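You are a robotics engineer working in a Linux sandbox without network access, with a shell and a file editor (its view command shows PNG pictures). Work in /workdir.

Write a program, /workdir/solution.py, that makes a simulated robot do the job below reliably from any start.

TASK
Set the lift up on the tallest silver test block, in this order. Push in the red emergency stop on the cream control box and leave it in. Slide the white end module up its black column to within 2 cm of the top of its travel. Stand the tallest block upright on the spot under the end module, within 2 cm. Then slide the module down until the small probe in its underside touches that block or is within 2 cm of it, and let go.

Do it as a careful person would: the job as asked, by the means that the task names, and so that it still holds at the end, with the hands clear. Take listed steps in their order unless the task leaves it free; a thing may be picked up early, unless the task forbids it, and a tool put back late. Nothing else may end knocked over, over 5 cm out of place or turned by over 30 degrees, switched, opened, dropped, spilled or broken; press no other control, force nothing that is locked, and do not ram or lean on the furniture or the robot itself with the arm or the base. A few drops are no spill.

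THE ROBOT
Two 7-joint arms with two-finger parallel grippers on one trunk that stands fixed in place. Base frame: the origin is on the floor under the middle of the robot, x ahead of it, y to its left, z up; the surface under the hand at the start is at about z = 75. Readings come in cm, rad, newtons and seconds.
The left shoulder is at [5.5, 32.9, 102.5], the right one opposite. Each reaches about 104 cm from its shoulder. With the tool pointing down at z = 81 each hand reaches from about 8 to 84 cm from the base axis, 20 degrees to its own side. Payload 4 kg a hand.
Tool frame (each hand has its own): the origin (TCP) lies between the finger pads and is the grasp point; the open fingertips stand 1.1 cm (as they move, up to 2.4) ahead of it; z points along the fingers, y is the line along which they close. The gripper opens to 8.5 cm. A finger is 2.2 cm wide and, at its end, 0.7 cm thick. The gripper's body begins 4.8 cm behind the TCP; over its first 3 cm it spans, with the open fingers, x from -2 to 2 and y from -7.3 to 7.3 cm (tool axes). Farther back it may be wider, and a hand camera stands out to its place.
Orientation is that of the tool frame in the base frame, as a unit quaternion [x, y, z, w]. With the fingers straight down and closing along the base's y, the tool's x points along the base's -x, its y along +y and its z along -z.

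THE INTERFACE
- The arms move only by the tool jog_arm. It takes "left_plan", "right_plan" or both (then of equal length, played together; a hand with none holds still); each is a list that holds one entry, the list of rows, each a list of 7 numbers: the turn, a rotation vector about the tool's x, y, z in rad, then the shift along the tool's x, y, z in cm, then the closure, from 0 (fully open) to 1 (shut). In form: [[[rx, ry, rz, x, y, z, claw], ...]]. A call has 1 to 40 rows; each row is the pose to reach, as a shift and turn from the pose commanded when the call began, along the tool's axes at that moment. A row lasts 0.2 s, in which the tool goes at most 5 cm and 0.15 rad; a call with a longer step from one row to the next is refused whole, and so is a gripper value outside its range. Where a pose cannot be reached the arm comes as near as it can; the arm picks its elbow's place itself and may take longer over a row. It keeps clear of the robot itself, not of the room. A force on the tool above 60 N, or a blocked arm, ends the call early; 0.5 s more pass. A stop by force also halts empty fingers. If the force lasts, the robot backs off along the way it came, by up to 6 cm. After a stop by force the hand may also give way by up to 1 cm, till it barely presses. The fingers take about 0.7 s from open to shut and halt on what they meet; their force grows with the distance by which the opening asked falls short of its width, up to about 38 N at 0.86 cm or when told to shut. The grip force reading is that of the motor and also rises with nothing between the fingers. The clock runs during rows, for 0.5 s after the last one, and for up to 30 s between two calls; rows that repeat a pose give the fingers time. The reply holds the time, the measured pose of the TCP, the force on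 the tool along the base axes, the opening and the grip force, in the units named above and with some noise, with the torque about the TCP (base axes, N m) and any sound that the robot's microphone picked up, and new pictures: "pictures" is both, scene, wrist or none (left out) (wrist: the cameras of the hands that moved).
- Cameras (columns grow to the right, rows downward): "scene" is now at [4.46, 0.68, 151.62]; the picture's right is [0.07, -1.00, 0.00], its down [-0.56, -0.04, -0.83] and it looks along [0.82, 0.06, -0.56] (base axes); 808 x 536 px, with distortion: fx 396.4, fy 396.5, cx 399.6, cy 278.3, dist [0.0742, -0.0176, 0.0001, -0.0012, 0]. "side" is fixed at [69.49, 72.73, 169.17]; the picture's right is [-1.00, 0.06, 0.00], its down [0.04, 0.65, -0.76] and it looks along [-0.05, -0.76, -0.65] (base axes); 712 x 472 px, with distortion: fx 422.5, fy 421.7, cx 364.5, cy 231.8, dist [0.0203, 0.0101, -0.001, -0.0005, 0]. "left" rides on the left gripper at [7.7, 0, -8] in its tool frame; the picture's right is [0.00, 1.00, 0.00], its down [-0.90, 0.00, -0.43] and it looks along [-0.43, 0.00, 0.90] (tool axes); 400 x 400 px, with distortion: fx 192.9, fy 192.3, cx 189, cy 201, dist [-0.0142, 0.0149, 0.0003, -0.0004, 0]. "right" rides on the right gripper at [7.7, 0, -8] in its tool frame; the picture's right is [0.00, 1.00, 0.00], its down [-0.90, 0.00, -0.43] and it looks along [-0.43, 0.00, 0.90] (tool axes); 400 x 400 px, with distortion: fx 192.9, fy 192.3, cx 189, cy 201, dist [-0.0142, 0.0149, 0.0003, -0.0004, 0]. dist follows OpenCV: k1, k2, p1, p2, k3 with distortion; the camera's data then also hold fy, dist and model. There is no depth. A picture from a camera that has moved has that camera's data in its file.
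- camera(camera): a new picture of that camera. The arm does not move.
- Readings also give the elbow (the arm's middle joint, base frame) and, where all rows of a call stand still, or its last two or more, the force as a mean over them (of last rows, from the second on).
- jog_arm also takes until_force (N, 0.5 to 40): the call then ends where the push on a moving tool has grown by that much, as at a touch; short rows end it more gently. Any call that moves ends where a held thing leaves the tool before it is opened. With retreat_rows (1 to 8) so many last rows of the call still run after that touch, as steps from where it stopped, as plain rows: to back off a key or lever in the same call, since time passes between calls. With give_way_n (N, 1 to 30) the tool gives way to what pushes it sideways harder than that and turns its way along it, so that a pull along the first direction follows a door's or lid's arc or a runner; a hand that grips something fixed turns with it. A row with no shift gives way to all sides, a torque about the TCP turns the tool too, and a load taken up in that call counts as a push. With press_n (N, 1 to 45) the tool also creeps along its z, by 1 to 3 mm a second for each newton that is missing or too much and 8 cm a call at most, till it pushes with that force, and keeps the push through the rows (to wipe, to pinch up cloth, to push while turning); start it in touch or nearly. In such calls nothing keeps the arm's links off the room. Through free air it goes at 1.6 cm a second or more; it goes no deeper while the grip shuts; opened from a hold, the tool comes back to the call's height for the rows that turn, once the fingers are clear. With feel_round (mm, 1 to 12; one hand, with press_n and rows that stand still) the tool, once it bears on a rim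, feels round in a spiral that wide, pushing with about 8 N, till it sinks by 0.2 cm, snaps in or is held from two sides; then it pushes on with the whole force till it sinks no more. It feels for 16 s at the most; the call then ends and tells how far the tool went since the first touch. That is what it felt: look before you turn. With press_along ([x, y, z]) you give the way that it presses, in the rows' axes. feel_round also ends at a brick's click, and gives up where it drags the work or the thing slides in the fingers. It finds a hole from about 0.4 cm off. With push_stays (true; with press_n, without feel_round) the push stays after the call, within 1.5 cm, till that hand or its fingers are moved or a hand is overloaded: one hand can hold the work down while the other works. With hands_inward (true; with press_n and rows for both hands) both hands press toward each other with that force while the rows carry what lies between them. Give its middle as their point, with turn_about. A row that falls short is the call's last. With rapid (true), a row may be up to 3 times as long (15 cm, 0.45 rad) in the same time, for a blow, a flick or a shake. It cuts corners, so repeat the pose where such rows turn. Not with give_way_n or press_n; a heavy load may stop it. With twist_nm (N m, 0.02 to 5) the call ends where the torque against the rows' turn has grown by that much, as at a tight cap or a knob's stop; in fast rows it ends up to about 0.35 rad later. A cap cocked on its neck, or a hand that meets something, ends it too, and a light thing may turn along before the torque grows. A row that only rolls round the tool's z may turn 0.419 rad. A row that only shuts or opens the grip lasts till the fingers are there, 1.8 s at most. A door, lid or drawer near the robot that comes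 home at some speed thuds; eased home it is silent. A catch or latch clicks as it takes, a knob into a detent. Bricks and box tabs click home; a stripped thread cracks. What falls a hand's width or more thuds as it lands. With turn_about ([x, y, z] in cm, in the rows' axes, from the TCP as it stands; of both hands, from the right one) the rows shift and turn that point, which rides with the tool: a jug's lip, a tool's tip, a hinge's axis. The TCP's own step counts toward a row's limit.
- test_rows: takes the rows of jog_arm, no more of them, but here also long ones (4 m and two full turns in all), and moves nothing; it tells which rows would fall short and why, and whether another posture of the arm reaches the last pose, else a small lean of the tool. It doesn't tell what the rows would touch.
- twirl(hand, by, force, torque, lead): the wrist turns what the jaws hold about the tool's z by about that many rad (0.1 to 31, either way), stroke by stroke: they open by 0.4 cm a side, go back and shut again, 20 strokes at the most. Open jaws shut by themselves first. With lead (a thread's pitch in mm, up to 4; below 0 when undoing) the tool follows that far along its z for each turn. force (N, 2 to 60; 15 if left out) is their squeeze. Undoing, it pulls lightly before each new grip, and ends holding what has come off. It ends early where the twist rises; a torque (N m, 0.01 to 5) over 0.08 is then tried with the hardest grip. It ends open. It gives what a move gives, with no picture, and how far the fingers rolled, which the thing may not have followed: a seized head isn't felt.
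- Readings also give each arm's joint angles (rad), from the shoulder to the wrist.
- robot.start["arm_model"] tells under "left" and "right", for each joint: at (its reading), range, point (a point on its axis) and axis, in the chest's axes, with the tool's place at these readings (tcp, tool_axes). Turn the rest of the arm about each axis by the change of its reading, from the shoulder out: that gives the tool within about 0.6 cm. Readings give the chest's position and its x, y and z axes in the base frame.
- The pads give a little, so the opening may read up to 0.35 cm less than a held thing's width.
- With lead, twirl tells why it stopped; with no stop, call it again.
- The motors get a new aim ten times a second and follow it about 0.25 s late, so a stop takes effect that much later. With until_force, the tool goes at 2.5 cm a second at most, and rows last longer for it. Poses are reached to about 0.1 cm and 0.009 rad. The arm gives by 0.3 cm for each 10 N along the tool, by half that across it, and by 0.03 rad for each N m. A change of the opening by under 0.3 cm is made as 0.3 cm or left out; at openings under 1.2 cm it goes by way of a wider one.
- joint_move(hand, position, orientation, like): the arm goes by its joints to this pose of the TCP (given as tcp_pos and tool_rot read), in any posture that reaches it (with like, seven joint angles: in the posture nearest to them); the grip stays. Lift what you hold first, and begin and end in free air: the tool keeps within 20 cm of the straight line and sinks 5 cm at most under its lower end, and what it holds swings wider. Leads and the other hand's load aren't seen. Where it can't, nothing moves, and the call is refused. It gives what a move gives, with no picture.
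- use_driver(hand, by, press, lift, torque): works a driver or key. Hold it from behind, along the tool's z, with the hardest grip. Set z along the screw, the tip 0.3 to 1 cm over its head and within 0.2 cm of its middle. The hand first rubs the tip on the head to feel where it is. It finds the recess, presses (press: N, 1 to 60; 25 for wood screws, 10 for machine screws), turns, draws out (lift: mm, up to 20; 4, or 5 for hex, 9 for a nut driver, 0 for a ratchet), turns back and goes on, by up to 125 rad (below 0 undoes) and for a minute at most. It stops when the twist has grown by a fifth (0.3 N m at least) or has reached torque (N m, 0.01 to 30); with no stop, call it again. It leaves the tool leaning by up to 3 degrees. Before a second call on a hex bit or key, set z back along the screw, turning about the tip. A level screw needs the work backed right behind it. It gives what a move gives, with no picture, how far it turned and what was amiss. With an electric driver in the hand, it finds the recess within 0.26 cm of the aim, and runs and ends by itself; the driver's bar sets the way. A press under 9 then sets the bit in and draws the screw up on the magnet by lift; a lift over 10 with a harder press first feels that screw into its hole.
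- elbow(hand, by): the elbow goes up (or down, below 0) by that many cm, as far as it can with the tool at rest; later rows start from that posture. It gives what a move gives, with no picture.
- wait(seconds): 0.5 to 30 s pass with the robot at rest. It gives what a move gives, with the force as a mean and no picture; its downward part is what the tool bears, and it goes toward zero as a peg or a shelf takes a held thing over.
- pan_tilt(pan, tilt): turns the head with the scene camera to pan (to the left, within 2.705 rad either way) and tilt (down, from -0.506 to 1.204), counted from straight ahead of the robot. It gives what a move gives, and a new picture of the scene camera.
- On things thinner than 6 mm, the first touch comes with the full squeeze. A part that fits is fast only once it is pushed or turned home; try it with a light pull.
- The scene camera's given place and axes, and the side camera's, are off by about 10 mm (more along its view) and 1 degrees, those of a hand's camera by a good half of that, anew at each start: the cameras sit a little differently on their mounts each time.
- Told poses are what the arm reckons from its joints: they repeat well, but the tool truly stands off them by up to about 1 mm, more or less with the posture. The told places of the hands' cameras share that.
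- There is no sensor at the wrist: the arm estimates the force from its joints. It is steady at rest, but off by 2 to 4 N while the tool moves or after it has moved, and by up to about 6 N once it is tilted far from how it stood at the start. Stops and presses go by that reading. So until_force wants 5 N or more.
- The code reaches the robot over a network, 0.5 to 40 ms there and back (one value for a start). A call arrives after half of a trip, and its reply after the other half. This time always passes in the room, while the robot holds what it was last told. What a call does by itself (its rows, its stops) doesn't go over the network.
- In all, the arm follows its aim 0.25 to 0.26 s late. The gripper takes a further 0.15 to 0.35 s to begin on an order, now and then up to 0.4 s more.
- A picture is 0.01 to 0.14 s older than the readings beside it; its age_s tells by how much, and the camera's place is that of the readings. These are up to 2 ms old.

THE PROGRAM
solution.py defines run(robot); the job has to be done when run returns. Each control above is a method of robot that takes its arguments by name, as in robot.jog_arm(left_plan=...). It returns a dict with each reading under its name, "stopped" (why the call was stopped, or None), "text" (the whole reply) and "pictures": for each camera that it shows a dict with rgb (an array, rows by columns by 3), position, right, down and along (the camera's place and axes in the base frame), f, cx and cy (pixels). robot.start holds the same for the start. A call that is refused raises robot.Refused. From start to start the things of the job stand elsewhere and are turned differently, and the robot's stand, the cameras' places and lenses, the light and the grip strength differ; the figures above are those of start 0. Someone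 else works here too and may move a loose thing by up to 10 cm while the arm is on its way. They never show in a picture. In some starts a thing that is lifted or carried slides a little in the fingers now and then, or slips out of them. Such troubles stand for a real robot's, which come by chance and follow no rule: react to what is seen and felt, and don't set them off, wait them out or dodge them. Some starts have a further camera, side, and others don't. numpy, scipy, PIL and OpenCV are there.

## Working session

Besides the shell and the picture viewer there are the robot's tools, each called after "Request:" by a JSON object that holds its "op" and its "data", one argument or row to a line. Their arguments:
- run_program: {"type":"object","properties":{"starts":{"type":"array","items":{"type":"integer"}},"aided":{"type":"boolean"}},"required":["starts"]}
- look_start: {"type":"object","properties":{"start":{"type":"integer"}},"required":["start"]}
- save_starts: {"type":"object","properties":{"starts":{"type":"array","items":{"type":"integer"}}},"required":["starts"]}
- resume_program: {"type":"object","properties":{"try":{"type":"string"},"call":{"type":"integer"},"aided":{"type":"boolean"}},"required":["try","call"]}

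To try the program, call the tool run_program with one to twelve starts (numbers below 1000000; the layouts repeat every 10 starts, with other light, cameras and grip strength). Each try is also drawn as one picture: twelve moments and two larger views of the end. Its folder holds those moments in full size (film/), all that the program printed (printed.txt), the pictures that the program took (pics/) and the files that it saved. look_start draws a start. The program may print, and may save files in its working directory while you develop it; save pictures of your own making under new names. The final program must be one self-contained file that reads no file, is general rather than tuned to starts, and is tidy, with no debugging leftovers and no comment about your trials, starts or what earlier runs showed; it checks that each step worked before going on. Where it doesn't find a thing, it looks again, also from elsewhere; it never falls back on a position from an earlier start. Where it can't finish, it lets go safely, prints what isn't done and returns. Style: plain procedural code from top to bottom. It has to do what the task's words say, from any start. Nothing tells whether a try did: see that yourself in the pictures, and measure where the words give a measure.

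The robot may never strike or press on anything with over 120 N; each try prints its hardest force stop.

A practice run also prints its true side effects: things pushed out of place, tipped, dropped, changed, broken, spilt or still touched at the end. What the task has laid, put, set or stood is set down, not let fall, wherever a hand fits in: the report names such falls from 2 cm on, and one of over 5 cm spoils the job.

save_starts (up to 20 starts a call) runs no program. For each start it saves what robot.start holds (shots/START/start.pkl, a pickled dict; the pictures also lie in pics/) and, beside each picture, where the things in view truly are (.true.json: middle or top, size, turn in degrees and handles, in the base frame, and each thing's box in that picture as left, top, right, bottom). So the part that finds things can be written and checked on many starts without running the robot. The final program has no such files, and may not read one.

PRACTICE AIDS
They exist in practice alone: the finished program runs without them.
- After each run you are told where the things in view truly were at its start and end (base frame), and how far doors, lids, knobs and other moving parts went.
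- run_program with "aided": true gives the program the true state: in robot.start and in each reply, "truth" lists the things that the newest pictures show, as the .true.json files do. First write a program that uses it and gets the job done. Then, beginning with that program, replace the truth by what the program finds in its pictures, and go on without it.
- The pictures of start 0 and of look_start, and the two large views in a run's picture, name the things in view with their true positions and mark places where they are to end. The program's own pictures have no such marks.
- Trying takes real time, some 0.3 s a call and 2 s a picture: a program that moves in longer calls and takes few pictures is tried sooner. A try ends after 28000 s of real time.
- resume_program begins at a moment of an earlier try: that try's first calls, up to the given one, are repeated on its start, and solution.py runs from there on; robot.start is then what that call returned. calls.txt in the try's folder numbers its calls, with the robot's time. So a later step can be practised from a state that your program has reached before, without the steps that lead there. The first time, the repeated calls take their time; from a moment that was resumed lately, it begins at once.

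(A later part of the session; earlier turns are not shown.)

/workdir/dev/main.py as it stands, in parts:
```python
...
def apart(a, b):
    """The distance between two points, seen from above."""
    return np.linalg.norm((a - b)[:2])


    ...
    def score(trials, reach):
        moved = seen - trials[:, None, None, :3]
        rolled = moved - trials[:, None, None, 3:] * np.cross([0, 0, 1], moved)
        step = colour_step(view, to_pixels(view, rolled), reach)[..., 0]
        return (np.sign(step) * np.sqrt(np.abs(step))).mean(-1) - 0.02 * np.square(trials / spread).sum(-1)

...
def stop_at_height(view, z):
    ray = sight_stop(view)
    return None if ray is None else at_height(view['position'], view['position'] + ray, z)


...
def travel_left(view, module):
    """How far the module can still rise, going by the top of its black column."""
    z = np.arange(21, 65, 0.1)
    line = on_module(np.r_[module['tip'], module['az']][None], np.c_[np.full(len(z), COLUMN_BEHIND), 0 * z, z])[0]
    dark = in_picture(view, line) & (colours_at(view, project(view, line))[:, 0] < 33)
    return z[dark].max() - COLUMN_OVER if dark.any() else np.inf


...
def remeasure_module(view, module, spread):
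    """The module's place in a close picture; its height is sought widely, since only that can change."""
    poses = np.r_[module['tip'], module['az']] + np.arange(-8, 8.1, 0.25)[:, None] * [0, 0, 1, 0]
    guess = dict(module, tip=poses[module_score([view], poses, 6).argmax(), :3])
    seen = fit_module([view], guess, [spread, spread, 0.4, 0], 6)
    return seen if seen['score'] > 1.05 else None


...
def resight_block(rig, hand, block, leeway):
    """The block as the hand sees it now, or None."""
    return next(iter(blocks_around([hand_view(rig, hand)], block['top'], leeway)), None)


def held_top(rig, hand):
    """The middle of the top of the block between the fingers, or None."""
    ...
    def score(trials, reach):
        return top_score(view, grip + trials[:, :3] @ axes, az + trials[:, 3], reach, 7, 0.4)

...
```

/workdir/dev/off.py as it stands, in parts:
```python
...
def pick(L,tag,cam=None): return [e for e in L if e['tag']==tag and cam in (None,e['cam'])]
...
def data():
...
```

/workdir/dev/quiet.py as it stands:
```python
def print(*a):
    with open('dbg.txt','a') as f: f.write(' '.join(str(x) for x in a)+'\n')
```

```bash
cd /workdir; cat > dev/trace.py <<'E'


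# ---- development trace
def _fmt(x):
    if isinstance(x, dict):
        if 'lab' in x: return '<view>'
        if 'robot' in x: return ''
        return '{' + ' '.join('%s=%s' % (k, _fmt(v)) for k, v in x.items()) + '}'
    if isinstance(x, np.ndarray):
        if x.shape == (3, 3): return 'R(az%.0f,p%.0f)' % (np.degrees(np.arctan2(x[1, 2] + x[1, 0] * 1e-3, x[0, 2] + x[0, 0] * 1e-3)), np.degrees(np.arcsin(np.clip(-x[2, 2], -1, 1))))
        return str(np.round(x, 2).tolist()) if x.size < 9 else '<arr>'
    if isinstance(x, (list, tuple)): return '[' + ' '.join(_fmt(v) for v in x) + ']'
    if isinstance(x, (float, np.floating)): return '%.2f' % x
    return str(x)
def _log(s):
    with open('dbg.txt', 'a') as f: f.write(s + '\n')
def _wrap(name, state=False):
    f = globals()[name]
    def g(*a, **k):
        r = f(*a, **k)
        s = '%s(%s %s) -> %s' % (name, ' '.join(_fmt(x) for x in a if not (isinstance(x, list) and x and isinstance(x[0], dict))), _fmt(k) if k else '', _fmt(r))
        if state:
            n, h = a[0]['now'], a[1]
            s = '    ' + s + ' | t%s %s F%s w%s q%s %s %s' % (n['t'], n[h + '_tcp_pos'], n[h + '_ft_force'], n[h + '_gripper_width'], np.round(n[h + '_joint angles'], 2).tolist(), n.get('heard') or '', (n['stopped'] or '')[:110])
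        _log(s); return r
    globals()[name] = g
for _n in ('swing', 'jog'): _wrap(_n, True)
for _n in ('fit_mount', 'stop_at_height', 'locate_stop', 'push_cap', 'scan_module', 'fit_module', 'locate_module', 'travel_left', 'take_module', 'raise_module', 'lower_module', 'square_tops', 'fit_block', 'locate_tallest', 'held_top', 'stands_under', 'take_block', 'carry_block', 'place_block'): _wrap(_n)
_climb = climb
def climb(score, *a, **k):
    r = _climb(score, *a, **k)
    if 'held_top' in score.__qualname__: _log('  held fit ' + _fmt(r))
    return r
E
cat > dev/mk2.sh <<'E'
#!/bin/sh
cd /workdir; cat dev/main.py "$@" > solution.py; python3 -m py_compile solution.py && rm -rf __pycache__
E
chmod +x dev/mk2.sh; dev/mk2.sh dev/trace.py
cat > dev/t13.py <<'E'
exec(open('/workdir/dev/off.py').read()); exec(open('/workdir/dev/main.py').read())
DATA=data(); E={}
for r,L in DATA.items():
    o=r[-1]
    for tag in ('pick_held','carried','pick_near','placed_near'):
        e=pick(L,tag)[0]; b=e['truth']['tall test block']; top=np.array([*b['centre'][:2],b['centre'][2]+5.5])
        rig=dict(now=dict(e['now'],right_gripper_width=3.6)); hand_view=lambda rig,hand:e['v']
        _c=climb
        def climb(*a,**k):
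            global last; last=_c(*a,**k); return last
        p=held_top(rig,'right'); climb=_c
        o+=' %s %.2f'%(None if p is None else (p-top).round(1),last[1])
    for tag,lw in (('pick_far',1.25),('pick_near',.5),('placed_near',.5)):
        e=pick(L,tag)[0]; b=e['truth']['tall test block']; top=np.array([*b['centre'][:2],b['centre'][2]+5.5])
        s=resight_block(None,'right',dict(top=top+[1,1,.4]),lw); o+=' |%s %.2f'%((s['top']-top).round(1),s['score'])
    e=pick(L,'top_near')[0]; m=e['truth']['end module']; tip=np.array([*m['handles'][0][:2],81.86+m['now']])
    s=remeasure_module(e['v'],dict(tip=tip+[.3,.3,4],az=-.05),.3); o+=' M%s %.1f %.1f'%((s['tip']-tip).round(1),s['score'],travel_left(e['v'],s))
    a,b=[pick(L,t)[0]['v'] for t in('stop_near','stop_near_after')]; bf=stop_at_height(a,82.2)
    o+=' %.2f %.2f'%tuple(apart(stop_at_height(b,82.2-d),bf) for d in(0,.7))
    print(o)
E
python3 dev/t13.py
```

```text
0 [0.1 0.  0. ] 3.33 [ 0.  -0.   0.1] 2.82 None 0.51 None 0.54 |[ 0.2 -0.1  0.2] 2.09 |[ 0.1 -0.   0.2] 2.10 |[ 0.1 -0.1  0.2] 2.04 M[ 0.2 -0.   0.2] 1.4 0.3 0.29 0.04
1 [0.1 0.  0.1] 3.33 [0.1 0.  0.1] 2.97 None 0.46 None 0.51 |[ 0.2  0.  -0. ] 2.05 |[0.  0.  0.2] 2.00 |[0.  0.  0.1] 1.92 M[0.1 0.2 0.2] 1.5 -0.1 0.29 0.05
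2 [ 0.2 -0.1 -0. ] 3.50 [ 0.2 -0.  -0.2] 3.33 None 1.12 None 0.22 |[-0.1  0.2  0.2] 2.00 |[ 0.2  0.  -0.1] 2.10 |[ 0.1  0.1 -0.1] 1.94 M[0.1 0.2 0. ] 1.5 -0.4 0.28 0.03
3 [0.1 0.1 0.1] 2.95 [0.1 0.1 0.2] 2.94 None 0.45 None 0.46 |[-0.2 -0.1  0.4] 1.95 |[-0.   0.1  0.1] 2.07 |[0.1 0.1 0.2] 1.83 M[-0.1  0.2 -0. ] 1.4 -0.4 0.33 0.02
4 [ 0.1  0.  -0.1] 2.97 [ 0.1  0.  -0. ] 3.22 None 0.43 None 0.46 |[ 0.4  0.5 -0.7] 1.90 |[ 0.2  0.1 -0. ] 1.80 |[ 0.1 -0.   0. ] 2.05 M[0.1 0.  0.1] 1.6 -0.1 0.44 0.06
5 [ 0.1 -0.1  0. ] 3.34 [ 0.1 -0.   0.2] 3.10 None 0.37 None 0.55 |[0.1 0.2 0.1] 1.94 |[-0.  -0.   0.3] 1.96 |[-0.  -0.1  0.1] 1.95 M[0.  0.1 0.2] 1.7 0.1 0.29 0.07
6 [0.1 0.  0.2] 2.99 [ 0.1 -0.1  0.3] 2.93 None 0.45 None 0.53 |[-0.   0.   0.8] 2.05 |[0.1 0.  0.4] 1.89 |[ 0.2 -0.1  0.4] 1.99 M[0.2 0.  0.2] 1.5 0.1 0.43 0.05
7 [-0.   0.   0.1] 3.19 [-0.   0.   0.2] 2.97 None 0.61 None 0.62 |[-0.3 -0.1  0.6] 1.87 |[ 0.1  0.  -0. ] 1.93 |[-0.1  0.   0.1] 1.86 M[0.  0.1 0.2] 1.5 -0.1 0.34 0.02
8 [0.1 0.1 0. ] 3.38 [0.1 0.1 0.1] 3.18 None 0.86 None 0.60 |[ 0.1 -0.2  0.3] 1.87 |[0.1 0.  0.1] 1.87 |[ 0.1 -0.   0.2] 1.96 M[ 0.1 -0.   0.2] 1.6 -0.1 0.37 0.02
9 [ 0.1  0.1 -0.2] 3.49 [ 0.3  0.1 -0.1] 3.17 None 0.65 None 0.17 |[ 0.1  0.1 -0.1] 1.83 |[ 0.   0.1 -0. ] 1.96 |[ 0.1  0.1 -0.2] 1.91 M[ 0.1  0.2 -0.2] 1.5 -0.2 0.28 0.06
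```

```bash
cd /workdir; ls; wc -l dev/main.py solution.py; cat dev/mk2.sh; cat dev/trace.py; sed -n 1,380p dev/main.py
```

```text
dev
pics
runs
shots
solution.py
start0
v
  852 dev/main.py
  885 solution.py
 1737 total
#!/bin/sh
cd /workdir; cat dev/main.py "$@" > solution.py; python3 -m py_compile solution.py && rm -rf __pycache__


# ---- development trace
def _fmt(x):
    if isinstance(x, dict):
        if 'lab' in x: return '<view>'
        if 'robot' in x: return ''
        return '{' + ' '.join('%s=%s' % (k, _fmt(v)) for k, v in x.items()) + '}'
    if isinstance(x, np.ndarray):
        if x.shape == (3, 3): return 'R(az%.0f,p%.0f)' % (np.degrees(np.arctan2(x[1, 2] + x[1, 0] * 1e-3, x[0, 2] + x[0, 0] * 1e-3)), np.degrees(np.arcsin(np.clip(-x[2, 2], -1, 1))))
        return str(np.round(x, 2).tolist()) if x.size < 9 else '<arr>'
    if isinstance(x, (list, tuple)): return '[' + ' '.join(_fmt(v) for v in x) + ']'
    if isinstance(x, (float, np.floating)): return '%.2f' % x
    return str(x)
def _log(s):
    with open('dbg.txt', 'a') as f: f.write(s + '\n')
def _wrap(name, state=False):
    f = globals()[name]
    def g(*a, **k):
        r = f(*a, **k)
        s = '%s(%s %s) -> %s' % (name, ' '.join(_fmt(x) for x in a if not (isinstance(x, list) and x and isinstance(x[0], dict))), _fmt(k) if k else '', _fmt(r))
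        if state:
            n, h = a[0]['now'], a[1]
            s = '    ' + s + ' | t%s %s F%s w%s q%s %s %s' % (n['t'], n[h + '_tcp_pos'], n[h + '_ft_force'], n[h + '_gripper_width'], np.round(n[h + '_joint angles'], 2).tolist(), n.get('heard') or '', (n['stopped'] or '')[:110])
        _log(s); return r
    globals()[name] = g
for _n in ('swing', 'jog'): _wrap(_n, True)
for _n in ('fit_mount', 'stop_at_height', 'locate_stop', 'push_cap', 'scan_module', 'fit_module', 'locate_module', 'travel_left', 'take_module', 'raise_module', 'lower_module', 'square_tops', 'fit_block', 'locate_tallest', 'held_top', 'stands_under', 'take_block', 'carry_block', 'place_block'): _wrap(_n)
_climb = climb
def climb(score, *a, **k):
    r = _climb(score, *a, **k)
    if 'held_top' in score.__qualname__: _log('  held fit ' + _fmt(r))
    return r
"""Sets the lift up on the tallest silver test block.

The head camera proposes where things are, and the hand cameras measure them by fitting their outlines.
Lengths are in cm and angles in rad, in the base frame unless said otherwise.
"""
import cv2
import numpy as np
from scipy.optimize import least_squares
from scipy.spatial.transform import Rotation as Rot

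UP = np.array([0.0, 0.0, 1.0])
HANDS = ('left', 'right')
HAND_CAMERA = np.array([7.7, 0.0, -8.0])        # in the tool's axes
HEAD_POSES = ((0.3, 0.68), (-0.3, 0.68), (0.0, 0.5), (0.6, 0.8), (-0.6, 0.8), (0.0, 0.9))
TABLE = 75.0
STOP_HEIGHT = 7.0                               # of the stop's cap over the table, roughly
BLOCK_COUNT = 3
BLOCK_WIDTH = 3.6
BLOCK_GRIP = 3.8                                # the grip lies this far under a block's top
BLOCK_PITCH = np.radians(30)                    # leaning so little, the hand fits under the raised module
CARRY_HEIGHT = 2.0
SHELL_WIDTH = 7.1
MODULE_GRIP = 13.1                              # the grip lies this far over the probe's tip
COLUMN_BEHIND = 30.0                            # from the probe to the column's front
COLUMN_OVER = 31.3                              # from the probe's tip to the column's top, at the top of travel
PROBE_GAP = 0.5


# ---------------------------------------------------------------- geometry

def unit(v):
    return v / (np.linalg.norm(v, axis=-1, keepdims=True) + 1e-9)


def heading(az):
    return np.stack([np.cos(az), np.sin(az), 0 * az], -1)


def bearing(origin, target):
    return np.arctan2(target[1] - origin[1], target[0] - origin[0])


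def apart(a, b):
    """The distance between two points, seen from above."""
    return np.linalg.norm((a - b)[:2])


def quarter_turn(angle):
    """The angle less whole quarter turns, between -45 and 45 degrees."""
    return (angle + np.pi / 4) % (np.pi / 2) - np.pi / 4


def at_height(origin, through, z):
    """Where the line from origin through a point has the height z."""
    return origin + (through - origin) * np.asarray((z - origin[2]) / (through[..., 2] - origin[2]))[..., None]


def tool_frame(az, pitch):
    """Tool axes that point toward az and down by pitch, with the fingers side by side and the camera on top."""
    z = np.cos(pitch) * heading(az) - np.sin(pitch) * UP
    x = np.sin(pitch) * heading(az) + np.cos(pitch) * UP
    return np.column_stack([x, np.cross(z, x), z])


# ---------------------------------------------------------------- arms

def tcp(rig, hand):
    return np.array(rig['now'][hand + '_tcp_pos'], float)


def tool_axes(rig, hand):
    return Rot.from_quat(rig['now'][hand + '_tool_rot']).as_matrix()


def opening(rig, hand):
    return rig['now'][hand + '_gripper_width']


def shoulder(rig, hand):
    return np.array(rig['arms'][hand]['point'][1]) + rig['now']['chest position']


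def nearer_hand(rig, point):
    return min(HANDS, key=lambda hand: apart(shoulder(rig, hand), point))


def tool_at(rig, hand, angles):
    """The tool's place and axes at these joint angles."""
    arm = rig['arms'][hand]
    R, shift = np.eye(3), np.array(rig['now']['chest position'], float)
    for point, axis, turn in zip(np.array(arm['point']), np.array(arm['axis']), angles - np.array(arm['at'])):
        joint = R @ point + shift
        R = R @ cv2.Rodrigues(unit(axis) * turn)[0]
        shift = joint - R @ point
    return R @ arm['tcp'] + shift, R @ np.array(arm['tool_axes']).T


def posture(rig, hand, p, R, swivel=0.0):
    """Joint angles for a tool pose, or None. The elbow is on top at swivel 0 and level, on the inside, at 1.57."""
    low, high = np.array(rig['arms'][hand]['range']).T
    az = (1 if hand == 'right' else -1) * bearing(shoulder(rig, hand), p - 31 * R[:, 2])
    wish = np.array([az + 0.3 * swivel, 0.6 + 0.6 * swivel, swivel, 1.4, 0, 0, -swivel])
    weight = np.array([0.02, 0.02, 0.5, 0.02, 0.03, 0.02, 0.03])

    def error(angles):
        at, axes = tool_at(rig, hand, angles)
        return np.r_[at - p, 30 * Rot.from_matrix(axes @ R.T).as_rotvec(), weight * (angles - wish)]

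    seeds = [np.clip(wish + bend * np.eye(7)[5], low + 0.2, high - 0.2) for bend in (0.6, -0.6)]
    fits = [least_squares(error, seed, bounds=(low + 0.15, high - 0.15), xtol=1e-4, ftol=1e-4) for seed in seeds]
    best = min(fits, key=lambda fit: fit.cost)
    return best.x if np.linalg.norm(best.fun[:6]) < 0.15 else None


def swing(rig, hand, p, R, swivel=0.0):
    """Moves through free air by the joints; tells whether the hand got there."""
    angles = posture(rig, hand, p, R, swivel)
    if angles is None:
        return False
    try:
        rig['now'] = rig['robot'].joint_move(hand=hand, position=p.tolist(), like=angles.tolist(),
                                             orientation=Rot.from_matrix(R).as_quat().tolist())
    except rig['robot'].Refused:
        return False
    note_axes(rig, hand, R)
    return np.linalg.norm(tcp(rig, hand) - p) < 1


def jog(rig, hand, shift, R=None, claw=None, step=3.0, **options):
    """Shifts the tool in a straight line while it turns to R; tells whether the move ran to its end."""
    start = rig['axes'][hand]
    R = start if R is None else R
    if claw is not None:
        rig['claw'][hand] = claw
    move = np.r_[Rot.from_matrix(start.T @ R).as_rotvec(), start.T @ shift]
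    count = int(np.clip(np.ceil(max(np.linalg.norm(move[3:]) / step, np.linalg.norm(move[:3]) / 0.1)), 1, 40))
    rows = [[*(move * k / count).tolist(), rig['claw'][hand]] for k in range(1, count + 1)]
    rig['now'] = rig['robot'].jog_arm(**{hand + '_plan': [rows]}, pictures='none', **options)
    note_axes(rig, hand, R)
    return not rig['now']['stopped']


def note_axes(rig, hand, R):
    """Keeps the commanded axes, from which the next rows count, unless the tool fell well short of them."""
    reached = tool_axes(rig, hand)
    rig['axes'][hand] = R if Rot.from_matrix(R.T @ reached).magnitude() < 0.08 else reached


def go(rig, hand, p, R=None, **options):
    return jog(rig, hand, p - tcp(rig, hand), R, **options)


def set_claw(rig, hand, claw):
    jog(rig, hand, np.zeros(3), claw=claw)


def back_off(rig, hand, by):
    jog(rig, hand, -by * rig['axes'][hand][:, 2], step=2.0)


def park(rig, hand):
    """Takes the hand up and aside, out of the head camera's view."""
    side = 1 if hand == 'left' else -1
    p = np.array([45.0, 52.0 * side, TABLE + 39])
    if np.linalg.norm(tcp(rig, hand) - p) < 1:
        return
    if tcp(rig, hand)[2] < TABLE + 21:
        jog(rig, hand, (TABLE + 23 - tcp(rig, hand)[2]) * UP)
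    if not swing(rig, hand, p, tool_frame(-side * np.radians(15), np.radians(55))):
        raise RuntimeError(f'the {hand} arm cannot move aside')


# ---------------------------------------------------------------- pictures

def as_view(picture):
    """A picture with its camera's axes, and its colours as lightness, redness and yellowness."""
    lab = cv2.cvtColor(picture['rgb'].astype(np.float32) / 255, cv2.COLOR_RGB2Lab)
    return dict(picture, lab=cv2.GaussianBlur(lab, (0, 0), 0.6), position=np.array(picture['position'], float),
                axes=np.array([picture['right'], picture['down'], picture['along']], float))


def to_pixels(view, seen):
    """The pixels of points that are given in the camera's own axes."""
    depth = np.maximum(seen[..., 2], 0.1)
    x, y = np.clip(seen[..., 0] / depth, -2, 2), np.clip(seen[..., 1] / depth, -2, 2)
    k1, k2, p1, p2, k3 = view['dist']
    r = x * x + y * y
    gain = 1 + r * (k1 + r * (k2 + r * k3))
    return np.stack([view['f'] * (x * gain + 2 * p1 * x * y + p2 * (r + 2 * x * x)) + view['cx'],
                     view['fy'] * (y * gain + 2 * p2 * x * y + p1 * (r + 2 * y * y)) + view['cy']], -1)


def project(view, points):
    return to_pixels(view, (points - view['position']) @ view['axes'].T)


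def in_picture(view, points):
    pixels = project(view, points)
    size = np.array(view['lab'].shape[1::-1])
    ahead = (points - view['position']) @ view['axes'][2] > 3
    return ahead & ((pixels > 4) & (pixels < size - 4)).all(-1)


def sight(view, pixel):
    """The direction in which a pixel looks."""
    lens = np.array([[view['f'], 0, view['cx']], [0, view['fy'], view['cy']], [0, 0, 1]])
    x, y = cv2.undistortPoints(np.array([[pixel]], float), lens, np.array(view['dist'], float))[0, 0]
    return unit(np.array([x, y, 1]) @ view['axes'])


def colours_at(view, pixels):
    flat = pixels.reshape(-1, 2).astype(np.float32)
    grid = np.resize(flat, (len(flat) // 1024 + 1, 1024, 2))
    colours = cv2.remap(view['lab'], grid, None, cv2.INTER_LINEAR, borderMode=cv2.BORDER_REPLICATE)
    return colours.reshape(-1, 3)[:len(flat)].reshape(*pixels.shape[:-1], 3)


def colour_step(view, ends, reach, count=5):
    """The mean change of colour across lines whose two ends are given in pixels, up to reach pixels to each side."""
    start, run = ends[..., :1, :], ends[..., 1:, :] - ends[..., :1, :]
    points = start + run * ((np.arange(count) + 1) / (count + 1))[:, None]
    across = unit(run[..., ::-1] * [1, -1]) * reach
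    return np.mean([colours_at(view, points + k * across) - colours_at(view, points - k * across)
                    for k in (1 / 3, 2 / 3, 1)], axis=(0, -2))


def edge_strength(view, ends, reach, count=5):
    return np.log1p(np.linalg.norm(colour_step(view, ends, reach, count) * [1, 1.5, 1.5], axis=-1) / 4)


def climb(score, guess, spread, reach, rounds, count=300):
    """Cross-entropy search for the numbers with the best score(trials, reach), while the reach narrows."""
    chance = np.random.default_rng(0)
    best, cover = np.array(guess, float), np.diag(np.square(spread))
    for reach in np.geomspace(reach, 1.5, rounds):
        trials = np.vstack([best, chance.multivariate_normal(best, cover, count)])
        elite = trials[np.argsort(-score(trials, reach))[:count // 10]]
        best = elite.mean(0)
        cover = 1.2 * np.cov(elite.T) + 0.1 * cover
    return best, score(best[None], reach)[0]


def fit_mount(views, p, R, width):
    """How a hand's camera is shifted and rolled on its mount, from the dark outline of the open finger pads."""
    half, tip, root, inner, outer = 1.05, 1.0, -2.6, width / 2, width / 2 + 0.7
    pad = np.array([[-half, outer, root], [-half, inner, root], [-half, inner, tip],
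                    [half, inner, tip], [half, outer, tip], [half, outer, tip - 0.9]])
    edges = np.stack([pad[:-1], pad[1:]], 1)
    edges = np.concatenate([edges, edges[:, ::-1] * [1, -1, 1]])
    view = dict(views[-1], lab=np.mean([v['lab'] for v in views], axis=0))
    seen = (edges @ R.T + p - view['position']) @ view['axes'].T
    spread = np.array([0.4, 0.4, 0.6, 0.008])

    def score(trials, reach):
        moved = seen - trials[:, None, None, :3]
        rolled = moved - trials[:, None, None, 3:] * np.cross([0, 0, 1], moved)
        step = colour_step(view, to_pixels(view, rolled), reach)[..., 0]
        return (np.sign(step) * np.sqrt(np.abs(step))).mean(-1) - 0.02 * np.square(trials / spread).sum(-1)

    return climb(score, np.zeros(4), spread, 9, 20, 500)


def mounted(view, mount):
    roll = Rot.from_rotvec([0, 0, mount[3]]).as_matrix()
    return dict(view, position=view['position'] + mount[:3] @ view['axes'], axes=roll.T @ view['axes'])


def raw_view(rig, hand):
    """A picture from the hand; one with open fingers also refines what is known of the camera's mount."""
    view = as_view(rig['robot'].camera(camera=hand)['pictures'][hand])
    if opening(rig, hand) > 8.4:
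        rig['finger views'][hand].append(view)
        mount, score = fit_mount(rig['finger views'][hand], tcp(rig, hand), tool_axes(rig, hand), opening(rig, hand))
        if score > 2:
            rig['mount'][hand] = mount
    return view


def hand_view(rig, hand):
    view = raw_view(rig, hand)
    return mounted(view, rig['mount'][hand])


def head_view(rig, pan, tilt):
    for hand in HANDS:
        park(rig, hand)
    rig['now'] = rig['robot'].pan_tilt(pan=pan, tilt=tilt)
    return as_view(rig['now']['pictures']['scene'])


def view_pair(rig, hand, p, R, swivel=0.0):
    """Two pictures from either side of a tool pose; none if it is out of reach."""
    aside = 8 * R[:, 1]
    if posture(rig, hand, p + aside, R, swivel) is None:
        return []
    park(rig, 'left' if hand == 'right' else 'right')
    if not swing(rig, hand, p - aside, R, swivel):
        return []
    first = raw_view(rig, hand)
    go(rig, hand, p + aside)
    second = hand_view(rig, hand)
    return [mounted(first, rig['mount'][hand]), second]


def look_down_at(rig, target, turn=0.0):
    """A pair of pictures from the nearer hand, with the target above the fingers."""
    hand = nearer_hand(rig, target)
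    az = bearing(shoulder(rig, hand), target) + turn
    for elevation in np.radians([55, 68, 80]):
        R = tool_frame(az, elevation - np.radians(12))
        views = view_pair(rig, hand, target - 36 * tool_frame(az, elevation)[:, 2] - R @ HAND_CAMERA, R)
        if views:
            return views
    return []


# ---------------------------------------------------------------- the emergency stop

def sight_stop(view):
    """The line of sight to a red cap of about 3 cm with a yellow collar, or None."""
    _, red, yellow = np.moveaxis(view['lab'], -1, 0)
    caps = cv2.morphologyEx(((red > 25) & (red > 0.9 * yellow)).astype(np.uint8), cv2.MORPH_CLOSE, np.ones((3, 3)))
    collar = (yellow > 36) & (np.abs(red) < 0.5 * yellow)
    rows, columns = np.indices(caps.shape)
    best, most = None, 0.2
    for outline in cv2.findContours(caps, cv2.RETR_EXTERNAL, cv2.CHAIN_APPROX_SIMPLE)[0]:
        blob = cv2.moments(cv2.convexHull(outline))
        if blob['m00'] < 15:
            continue
        middle, radius = np.array([blob['m10'], blob['m01']]) / blob['m00'], np.sqrt(blob['m00'] / np.pi)
        ray = sight(view, middle)
        depth = (TABLE + STOP_HEIGHT - view['position'][2]) / min(ray[2], -0.05) * (ray @ view['axes'][2])
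        share = (collar & (np.hypot(columns - middle[0], rows - middle[1]) < 2.3 * radius)).sum() / blob['m00']
        if 1.0 < radius * depth / view['f'] < 2.4 and share > most:
            best, most = ray, share
    return best


def stop_at_height(view, z):
    ray = sight_stop(view)
    return None if ray is None else at_height(view['position'], view['position'] + ray, z)


def locate_stop(rig):
    """The top of the stop's cap, where the lines of sight from two hand pictures meet."""
    for look, pose in enumerate(HEAD_POSES):
        guess = stop_at_height(head_view(rig, *pose), TABLE + STOP_HEIGHT)
        views = [] if guess is None else look_down_at(rig, guess, 0.4 * (look % 2))
        rays = [sight_stop(view) for view in views]
        if not rays or any(ray is None for ray in rays):
            continue
        across = [np.eye(3) - np.outer(ray, ray) for ray in rays]
        cap = np.linalg.solve(sum(across), sum(a @ view['position'] for a, view in zip(across, views)))
        if np.linalg.norm(across[0] @ (cap - views[0]['position'])) < 0.5 and abs(cap[2] - TABLE - STOP_HEIGHT) < 3:
            return cap
    raise RuntimeError('the emergency stop was not found')


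def push_cap(rig, hand, cap):
    """Centres the shut fingers over the cap and pushes; tells whether it was heard or seen to stay in."""
    for _ in range(4):
        go(rig, hand, cap + 7 * UP, claw=1.0, step=2.0)
        before = stop_at_height(hand_view(rig, hand), cap[2] - 0.4)
        if before is None:
            return False
        cap = before + 0.4 * UP
        if apart(cap, tcp(rig, hand)) < 0.6:
            break
    else:
        return False
    above = tcp(rig, hand)
    go(rig, hand, cap + 4 * UP, step=1.0, until_force=15)
    jog(rig, hand, -4 * UP, step=0.25, until_force=25)
    clicked = 'click' in str(rig['now'].get('heard'))
    go(rig, hand, above, step=2.0)
    view = hand_view(rig, hand)
    sunk = [stop_at_height(view, before[2] - depth) for depth in (0, 0.7)]
    return clicked or (sunk[0] is not None and apart(sunk[1], before) < min(apart(sunk[0], before), 0.2))
```

```bash
cd /workdir; sed -n 380,800p dev/main.py
```

```text
def press_stop(rig):
    for _ in range(3):
        cap = locate_stop(rig)
        hand = nearer_hand(rig, cap)
        if not swing(rig, hand, cap + 18 * UP, tool_frame(bearing(shoulder(rig, hand), cap), np.pi / 2)):
            continue
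        set_claw(rig, hand, 1.0)
        pressed = push_cap(rig, hand, cap)
        back_off(rig, hand, 11)
        set_claw(rig, hand, 0.0)
        if pressed:
            return
    raise RuntimeError('the emergency stop does not stay in')


# ---------------------------------------------------------------- finding the module

def shell_points():
    """The module's white shell, a D-shaped prism, from the probe's tip; x runs along its arm toward the column."""
    arc = np.linspace(-np.pi / 2, np.pi / 2, 13)
    points = []
    for z, radius in ((1.3, 3.4), (1.6, 3.5), (19.3, 3.65), (19.85, 3.4), (20.05, 2.9)):
        points += [[-radius * np.cos(a), radius * np.sin(a), z] for a in arc] + [[4.6, -radius, z], [4.6, radius, z]]
    return np.array(points)


def on_module(poses, points):
    """Points of the module in the base frame, for each pose: x, y, z of the probe's tip and the arm's direction."""
    along, across = heading(poses[:, 3:]), heading(poses[:, 3:] + np.pi / 2)
    return poses[:, None, :3] + points[:, :1] * along + points[:, 1:2] * across + points[:, 2:] * UP


def shell_outline(view, pose, count):
    """Evenly spread points of the shell that make its outline in a picture."""
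    shell = shell_points()
    pixels = project(view, on_module(pose[None], shell)[0])
    loop = cv2.convexHull(pixels.astype(np.float32), returnPoints=False)[:, 0]
    loop = np.r_[loop, loop[0]]
    length = np.r_[0, np.cumsum(np.linalg.norm(np.diff(pixels[loop], axis=0), axis=1))]
    return np.stack([np.interp(np.linspace(0, length[-1], count + 1), length, axis) for axis in shell[loop].T], -1)


def unlike_white(colours):
    return np.maximum(np.hypot(colours[..., 1], colours[..., 2]) - 9, 0) / 6 + np.maximum(55 - colours[..., 0], 0) / 20


def module_score(views, poses, reach, count=40):
    scores = []
    for view in views:
        pixels = project(view, on_module(poses, shell_outline(view, poses.mean(0), count)))
        strength = edge_strength(view, np.stack([pixels[:, :-1], pixels[:, 1:]], 2), reach, 2)
        middle = pixels.mean(1, keepdims=True)
        filling = colours_at(view, middle + (pixels - middle) * np.resize([0.75, 0.4], count + 1)[:, None])
        scores.append(strength.mean(-1) - np.minimum(unlike_white(filling), 1.5).mean(-1))
    return np.mean(scores, 0)


def fit_module(views, module, spread, reach):
    """The module's pose near the given one; a spread of 0 holds that part of the pose."""
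    pose, score = climb(lambda trials, reach: module_score(views, trials, reach),
                        np.r_[module['tip'], module['az']], spread, reach, 16)
    return dict(tip=pose[:3], az=pose[3], score=score)


def scan_module(view):
    """The best fit of the shell anywhere over the bench, or None."""
    guesses = []
    for az in np.radians(np.arange(-40, 41, 5)):
        turn, distance, z = np.mgrid[-0.045:0.045:0.009, 55:115:4, TABLE + 3:TABLE + 40:1.5].reshape(3, -1)
        tips = view['position'] * [1, 1, 0] + distance[:, None] * heading(az + turn) + z[:, None] * UP
        axis = tips[:, None] + np.array([3, 8, 13, 18])[:, None] * UP
        white = (in_picture(view, axis) & (unlike_white(colours_at(view, project(view, axis))) < 0.4)).all(-1)
        if white.any():
            poses = np.c_[tips, az + turn][white]
            score = module_score([view], poses, 4, 16)
            guesses.append(dict(tip=poses[score.argmax(), :3], az=poses[score.argmax(), 3], score=score.max()))
    guesses.sort(key=lambda guess: -guess['score'])
    fits = [fit_module([view], guess, [2, 0.7, 1.5, 0.1], 4) for guess in guesses[:3]]
    return max((fit for fit in fits if fit['score'] > 1.35), key=lambda fit: fit['score'], default=None)


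def module_grip(module):
    """The level tool pose that holds the shell by its sides."""
    return module['tip'] + MODULE_GRIP * UP - 0.3 * heading(module['az']), tool_frame(module['az'], 0.0)


def locate_module(rig):
    for pose in HEAD_POSES[1:] + HEAD_POSES[:1]:
        guess = scan_module(head_view(rig, *pose))
        if guess is None:
            continue
        grip, R = module_grip(guess)
        views = view_pair(rig, nearer_hand(rig, grip), grip - 21 * R[:, 2] + 7 * UP, R, 1.3)
        module = views and fit_module(views, guess, [2.5, 2, 2, 0.05], 14)
        if module and module['score'] > 1.05:
            return module
    raise RuntimeError('the end module was not found')


def travel_left(view, module):
    """How far the module can still rise, going by the top of its black column."""
    z = np.arange(21, 65, 0.1)
    line = on_module(np.r_[module['tip'], module['az']][None], np.c_[np.full(len(z), COLUMN_BEHIND), 0 * z, z])[0]
    dark = in_picture(view, line) & (colours_at(view, project(view, line))[:, 0] < 33)
    return z[dark].max() - COLUMN_OVER if dark.any() else np.inf


# ---------------------------------------------------------------- sliding the module

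def remeasure_module(view, module, spread):
    """The module's place in a close picture; its height is sought widely, since only that can change."""
    poses = np.r_[module['tip'], module['az']] + np.arange(-8, 8.1, 0.25)[:, None] * [0, 0, 1, 0]
    guess = dict(module, tip=poses[module_score([view], poses, 6).argmax(), :3])
    seen = fit_module([view], guess, [spread, spread, 0.4, 0], 6)
    return seen if seen['score'] > 1.05 else None


def take_module(rig, hand, module, swivel):
    """Measures the module from just before it and grips it. Gives it as measured; None leaves the hand clear."""
    grip, R = module_grip(module)
    if np.linalg.norm(tcp(rig, hand) - grip) > 30 and not swing(rig, hand, grip - 19 * R[:, 2], R, swivel):
        return None
    module = swing(rig, hand, grip - 10 * R[:, 2], R, swivel) and remeasure_module(hand_view(rig, hand), module, 0.6)
    if module:
        grip, R = module_grip(module)
        go(rig, hand, grip - 7 * R[:, 2], step=1.5)
        go(rig, hand, grip, step=0.5, until_force=12)
        if np.linalg.norm(tcp(rig, hand) - grip) < 0.8:
            set_claw(rig, hand, 1.0)
            if abs(opening(rig, hand) - SHELL_WIDTH) < 0.6:
                return module
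            set_claw(rig, hand, 0.0)
    back_off(rig, hand, 10)
    return None


def release_module(rig, hand, module):
    """Lets go and backs off; gives the module as it is then seen, or None, and that picture."""
    expected = dict(module, tip=np.r_[module['tip'][:2], tcp(rig, hand)[2] - MODULE_GRIP])
    set_claw(rig, hand, 0.0)
    back_off(rig, hand, 10)
    view = hand_view(rig, hand)
    back_off(rig, hand, 9)
    return remeasure_module(view, expected, 0.2), view


def raise_module(rig):
    """Slides the module up till it holds the hand back. With its elbow level the arm lifts best."""
    module = None
    for swivel in (1.55, 1.3, 1.7, 1.55):
        module = module or locate_module(rig)
        hand = nearer_hand(rig, module['tip'])
        module = take_module(rig, hand, module, swivel)
        if module is None:
            continue
        for aim in tcp(rig, hand)[2] + 3 * np.arange(1, 13):
            if not jog(rig, hand, 3 * UP, step=0.6) or aim - tcp(rig, hand)[2] > 1.5:
                break
        module, view = release_module(rig, hand, module)
        if module and travel_left(view, module) < 1.3:
            return module
    raise RuntimeError('the end module does not go to the top')


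def lower_module(rig, module, block):
    """Slides the module down till its probe is just over the block; gives the module as it is left."""
    for swivel in (1.3, 1.1, 1.5, 1.3):
        module = module or locate_module(rig)
        hand = nearer_hand(rig, module['tip'])
        module = take_module(rig, hand, module, swivel)
        if module is None:
            continue
        goal = tcp(rig, hand)[2] + block['top'][2] + PROBE_GAP - module['tip'][2]
        for _ in range(4):
            drop = tcp(rig, hand)[2] - goal
            if drop < 0.2:
                break
            jog(rig, hand, -drop * UP, step=0.8 if drop > 4 else 0.3, until_force=35)
        module, _ = release_module(rig, hand, module)
        if module and module['tip'][2] - block['top'][2] < 1.4:
            return module
    raise RuntimeError('the end module does not come down to the block')


# ---------------------------------------------------------------- finding blocks

def top_corners(top, yaw):
    return top[:, None] + BLOCK_WIDTH / np.sqrt(2) * heading(yaw[:, None] + np.pi / 4 + np.arange(4) * np.pi / 2)


def block_edges(view, top, yaw):
    """The edges of upright blocks in pixels, and how much each counts.

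    They are the two near and two far edges of the top, the three nearest upright ones and two at the foot.
    """
    to_eye = view['position'] - top
    toward = np.arctan2(to_eye[:, 1], to_eye[:, 0])
    nearest = toward + quarter_turn(yaw + np.pi / 4 - toward)
    upper = top_corners(top, nearest - 3 * np.pi / 4)
    corners = project(view, np.concatenate([upper, upper[:, :3] * [1, 1, 0] + TABLE * UP], 1))
    facing = (heading(nearest[:, None] + [-np.pi / 4, np.pi / 4]) * to_eye[:, None]).sum(-1) - BLOCK_WIDTH / 2
    left, right = np.clip(facing.T / np.linalg.norm(to_eye, axis=-1) / 0.15, 0, 1) / 2
    one = np.ones(len(top))
    return (corners[:, [[0, 1], [1, 2], [2, 3], [3, 0], [0, 4], [1, 5], [2, 6], [4, 5], [5, 6]]],
            np.stack([one, one, one, one, left, one / 2, right, left, right], -1))


def unlike_silver(view, corners):
    """How patchy, coloured or dark the faces with these corner pixels are; 0 for plain silver."""
    middle = corners.mean(-2, keepdims=True)
    rim = np.concatenate([corners, (corners + np.roll(corners, 1, -2)) / 2], -2)
    colours = colours_at(view, np.concatenate([middle, middle + 0.65 * (rim - middle)], -2))
    light, red, yellow = np.moveaxis(colours.mean(-2), -1, 0)
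    patchy = np.linalg.norm(colours.std(-2) * [0.5, 1.5, 1.5], axis=-1)
    return np.log1p((patchy / 6) ** 2) + np.maximum(np.hypot(red, yellow) - 9, 0) / 8 + np.maximum(38 - light, 0) / 10


def top_score(view, top, yaw, reach, count, silver):
    corners = project(view, top_corners(top, yaw))
    strength = edge_strength(view, corners[:, [[0, 1], [1, 2], [2, 3], [3, 0]]], reach, count)
    return strength.mean(-1) + strength.min(-1) - silver * unlike_silver(view, corners)


def block_score(views, top, yaw, reach):
    scores = []
    for view in views:
        ends, weights = block_edges(view, top, yaw)
        strength = edge_strength(view, ends, reach)
        scores.append(np.average(strength, -1, weights) + 0.4 * strength[:, :4].min(-1)
                      - unlike_silver(view, ends[:, :4, 0]))
    return np.mean(scores, 0)


def square_tops(view, low, high, z, count):
    """The silver squares at the height z that stand out most in a picture, between two corners of the bench."""
    tops = np.mgrid[low[0]:high[0]:0.4, low[1]:high[1]:0.4, z:z + 1:2].reshape(3, -1).T
    colour = colours_at(view, project(view, tops))
    tops = tops[in_picture(view, tops) & (colour[:, 0] > 25) & (np.hypot(colour[:, 1], colour[:, 2]) < 14)]
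    if not len(tops):
        return []
    reach = max(2.0, 0.6 * view['f'] / np.linalg.norm(tops - view['position'], axis=1).mean())
    yaws = np.arange(6) * np.pi / 12
    scores = np.array([top_score(view, tops, np.full(len(tops), yaw), reach, 2, 1.5) for yaw in yaws])
    score, yaw = scores.max(0), yaws[scores.argmax(0)]
    squares = []
    while len(squares) < count and score.max() > 0.5:
        best = score.argmax()
        squares.append(dict(top=tops[best], yaw=yaw[best], score=score[best]))
        score[np.linalg.norm(tops - tops[best], axis=1) < 2.5] = 0
    return squares


def fit_block(views, square, heights):
    """The upright block whose top is the given square of the first picture."""
    eye = views[0]['position']
    tops = at_height(eye, square['top'], heights)
    top = tops[block_score(views, tops, np.full(len(tops), square['yaw']), 2.5).argmax()]

    def moved(trials):
        return at_height(eye, top + trials[:, :3] * [1, 1, 0], top[2] + trials[:, 2])

    best, score = climb(lambda trials, reach: block_score(views, moved(trials), trials[:, 3], reach),
                        [0, 0, 0, square['yaw']], [0.3, 0.3, 0.5, 0.12], 3, 9, 200)
    return dict(top=moved(best[None])[0], yaw=best[3], score=score)


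def blocks_around(views, top, leeway):
    """The blocks within 15 cm of a place whose height is within leeway of it, the clearest first."""
    squares = square_tops(views[0], top - 15, top + 15, top[2], 4) if views else []
    blocks = [fit_block(views, square, top[2] + np.arange(-leeway, leeway + 0.1, 0.25)) for square in squares]
    return sorted((block for block in blocks if block['score'] > 1.3 and abs(block['top'][2] - top[2]) < leeway + 0.5),
                  key=lambda block: -block['score'])


def locate_tallest(rig, spot, known=None):
    """Measures every block that the head can see and gives the tallest, which has to match one known from before."""
    blocks = []
    for look, bar in enumerate((2.7, 2.4, 2.2)):
        squares = [square for pose in HEAD_POSES[2 * look:2 * look + 2]
                   for square in square_tops(head_view(rig, *pose), (32, -62), (spot[0] + 8, 62), TABLE + 9.5, 5)]
        tried = []
        for square in sorted(squares, key=lambda square: -square['score']):
            place = square['top']
            if square['score'] < bar or any(apart(place, other) < 6.5 for other in tried + [b['top'] for b in blocks]):
                continue
            tried.append(place)
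            for block in blocks_around(look_down_at(rig, place, (0, 0.4, -0.4)[look]), place, 5):
                if all(apart(block['top'], other['top']) > 3 for other in blocks):
                    blocks.append(block)
        tallest = max(blocks, key=lambda block: block['top'][2], default=None)
        if tallest and (tallest['top'][2] > known['top'][2] - 1 if known else len(blocks) >= BLOCK_COUNT or look == 2):
            return tallest
    raise RuntimeError('the tallest block was not found')


def resight_block(rig, hand, block, leeway):
    """The block as the hand sees it now, or None."""
    return next(iter(blocks_around([hand_view(rig, hand)], block['top'], leeway)), None)


def held_top(rig, hand):
    """The middle of the top of the block between the fingers, or None."""
    if abs(opening(rig, hand) - BLOCK_WIDTH) > 0.5:
        return None
    view, grip = hand_view(rig, hand), tcp(rig, hand)
    az = bearing(np.zeros(2), tool_axes(rig, hand)[:, 2])
    axes = np.array([heading(az), heading(az + np.pi / 2), UP])

    def score(trials, reach):
        return top_score(view, grip + trials[:, :3] @ axes, az + trials[:, 3], reach, 7, 0.4)

    grid = np.mgrid[-3:2.5:0.12, -0.3:0.31:0.15, 0:5:0.15, 0:1].reshape(4, -1).T
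    best, fit = climb(score, grid[score(grid, 5).argmax()], [0.1, 0.1, 0.15, 0.03], 5, 8, 200)
    return grip + best[:3] @ axes if fit > 1.9 else None


def stands_under(rig, module, block):
    """Whether the block is still in its place, seen from low down since the module hides its top."""
    hand = nearer_hand(rig, module['tip'])
    for turn in (0, 0.3):
        az = module['az'] + turn
        if not swing(rig, hand, block['top'] - 22 * heading(az) + 12 * UP, tool_frame(az, np.radians(10)), 0.3):
            continue
        view = hand_view(rig, hand)
        tops = block['top'] + np.mgrid[-1:1.01:0.1, -1:1.01:0.1, 0:1].reshape(3, -1).T
        ends, weights = block_edges(view, tops, np.full(len(tops), block['yaw']))
        if np.average(edge_strength(view, ends, 2), -1, weights * [1, 1, 0, 0, 2, 2, 2, 1, 1]).max() > 0.9:
            return True
    return False


# ---------------------------------------------------------------- moving the block

def block_grip(block, az):
    """The tool pose that holds the block square to its faces, pointing about toward az."""
    return block['top'] - BLOCK_GRIP * UP, tool_frame(az + quarter_turn(block['yaw'] - az), BLOCK_PITCH)


def hover_before(rig, hand, block):
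    """Swings to above and before the handiest face of the block; gives the way the hand points, or None."""
    ahead = bearing(shoulder(rig, hand), block['top'])
    turns = quarter_turn(block['yaw'] - ahead) + np.array([0, -np.pi / 2, np.pi / 2])
    for az in ahead + turns[np.argsort(np.abs(turns))]:
        grip, R = block_grip(block, az)
        if all(posture(rig, hand, grip - back * R[:, 2], R, 0.4) is not None for back in (0, 8)):
            if swing(rig, hand, grip - 12 * heading(az) + 16 * UP, R, 0.4):
                return az
    return None


def take_block(rig, hand, block):
    """Closes in on the block, looking at it on the way, and grips it. Gives it as last seen, and whether it is held."""
    az = hover_before(rig, hand, block)
    if az is None:
        raise RuntimeError('the tallest block is out of reach')
    for leeway, back in ((1.25, 8), (0.5, 0)):
        seen = resight_block(rig, hand, block, leeway)
        if seen is None or apart(seen['top'], block['top']) > 2 or abs(quarter_turn(seen['yaw'] - az)) > 0.25:
            return seen, False
        grip, R = block_grip(seen, az)
        go(rig, hand, grip - 7.5 * R[:, 2], R)
        block = dict(seen, top=np.r_[seen['top'][:2], block['top'][2]]) if back else seen
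    if go(rig, hand, grip, step=1.0, until_force=12):
        set_claw(rig, hand, 1.0)
        if abs(opening(rig, hand) - BLOCK_WIDTH) < 0.5:
            return block, True
        set_claw(rig, hand, 0.0)
    back_off(rig, hand, 8)
    return block, False


def set_down(rig, hand, height):
    """Lowers the held block, whose foot is about that high over the table, till it bears; lets go and backs off."""
    goal = tcp(rig, hand)[2] - height - 0.3
    for _ in range(2):
        if tcp(rig, hand)[2] - goal > 0.45:
            jog(rig, hand, (goal - tcp(rig, hand)[2]) * UP, step=0.2, until_force=10)
    set_claw(rig, hand, 0.0)
    back_off(rig, hand, 8)


def carry_block(rig, hand, block, spot):
    """Carries the block low over the table and sets it down on the spot, or sooner if it slides in the fingers.

    Gives the block where it should now stand.
    """
    top = held_top(rig, hand)
    if top is None:
        set_down(rig, hand, 0)
        return block
    standing, final = top[2], bearing(shoulder(rig, hand), spot)
    jog(rig, hand, CARRY_HEIGHT * UP, step=0.5)
    height = CARRY_HEIGHT
    for _ in range(8):
        az = bearing(np.zeros(2), rig['axes'][hand][:, 2])
        share = 1 / np.ceil(apart(spot, top) / 15 + 0.01)
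        R = tool_frame(az + share * (final - az), BLOCK_PITCH)
        whole = jog(rig, hand, share * (spot - top) * [1, 1, 0], R, step=1.5)
        top = held_top(rig, hand)
        if top is None:
            top = tcp(rig, hand)
            break
        height = top[2] - standing
        if not whole or height < CARRY_HEIGHT - 1 or apart(spot, top) < 0.35:
            break
    az = bearing(np.zeros(2), rig['axes'][hand][:, 2])
    set_down(rig, hand, height)
    return dict(block, top=np.r_[top[:2], block['top'][2]], yaw=az)


def place_block(rig, module):
    """Stands the tallest block under the probe; gives it as it is seen there."""
    spot = module['tip']
    hand = nearer_hand(rig, spot)
    block = locate_tallest(rig, spot)
    for _ in range(10):
        park(rig, 'left' if hand == 'right' else 'right')
        seen, held = take_block(rig, hand, block)
        if held:
            block = carry_block(rig, hand, seen, spot)
```

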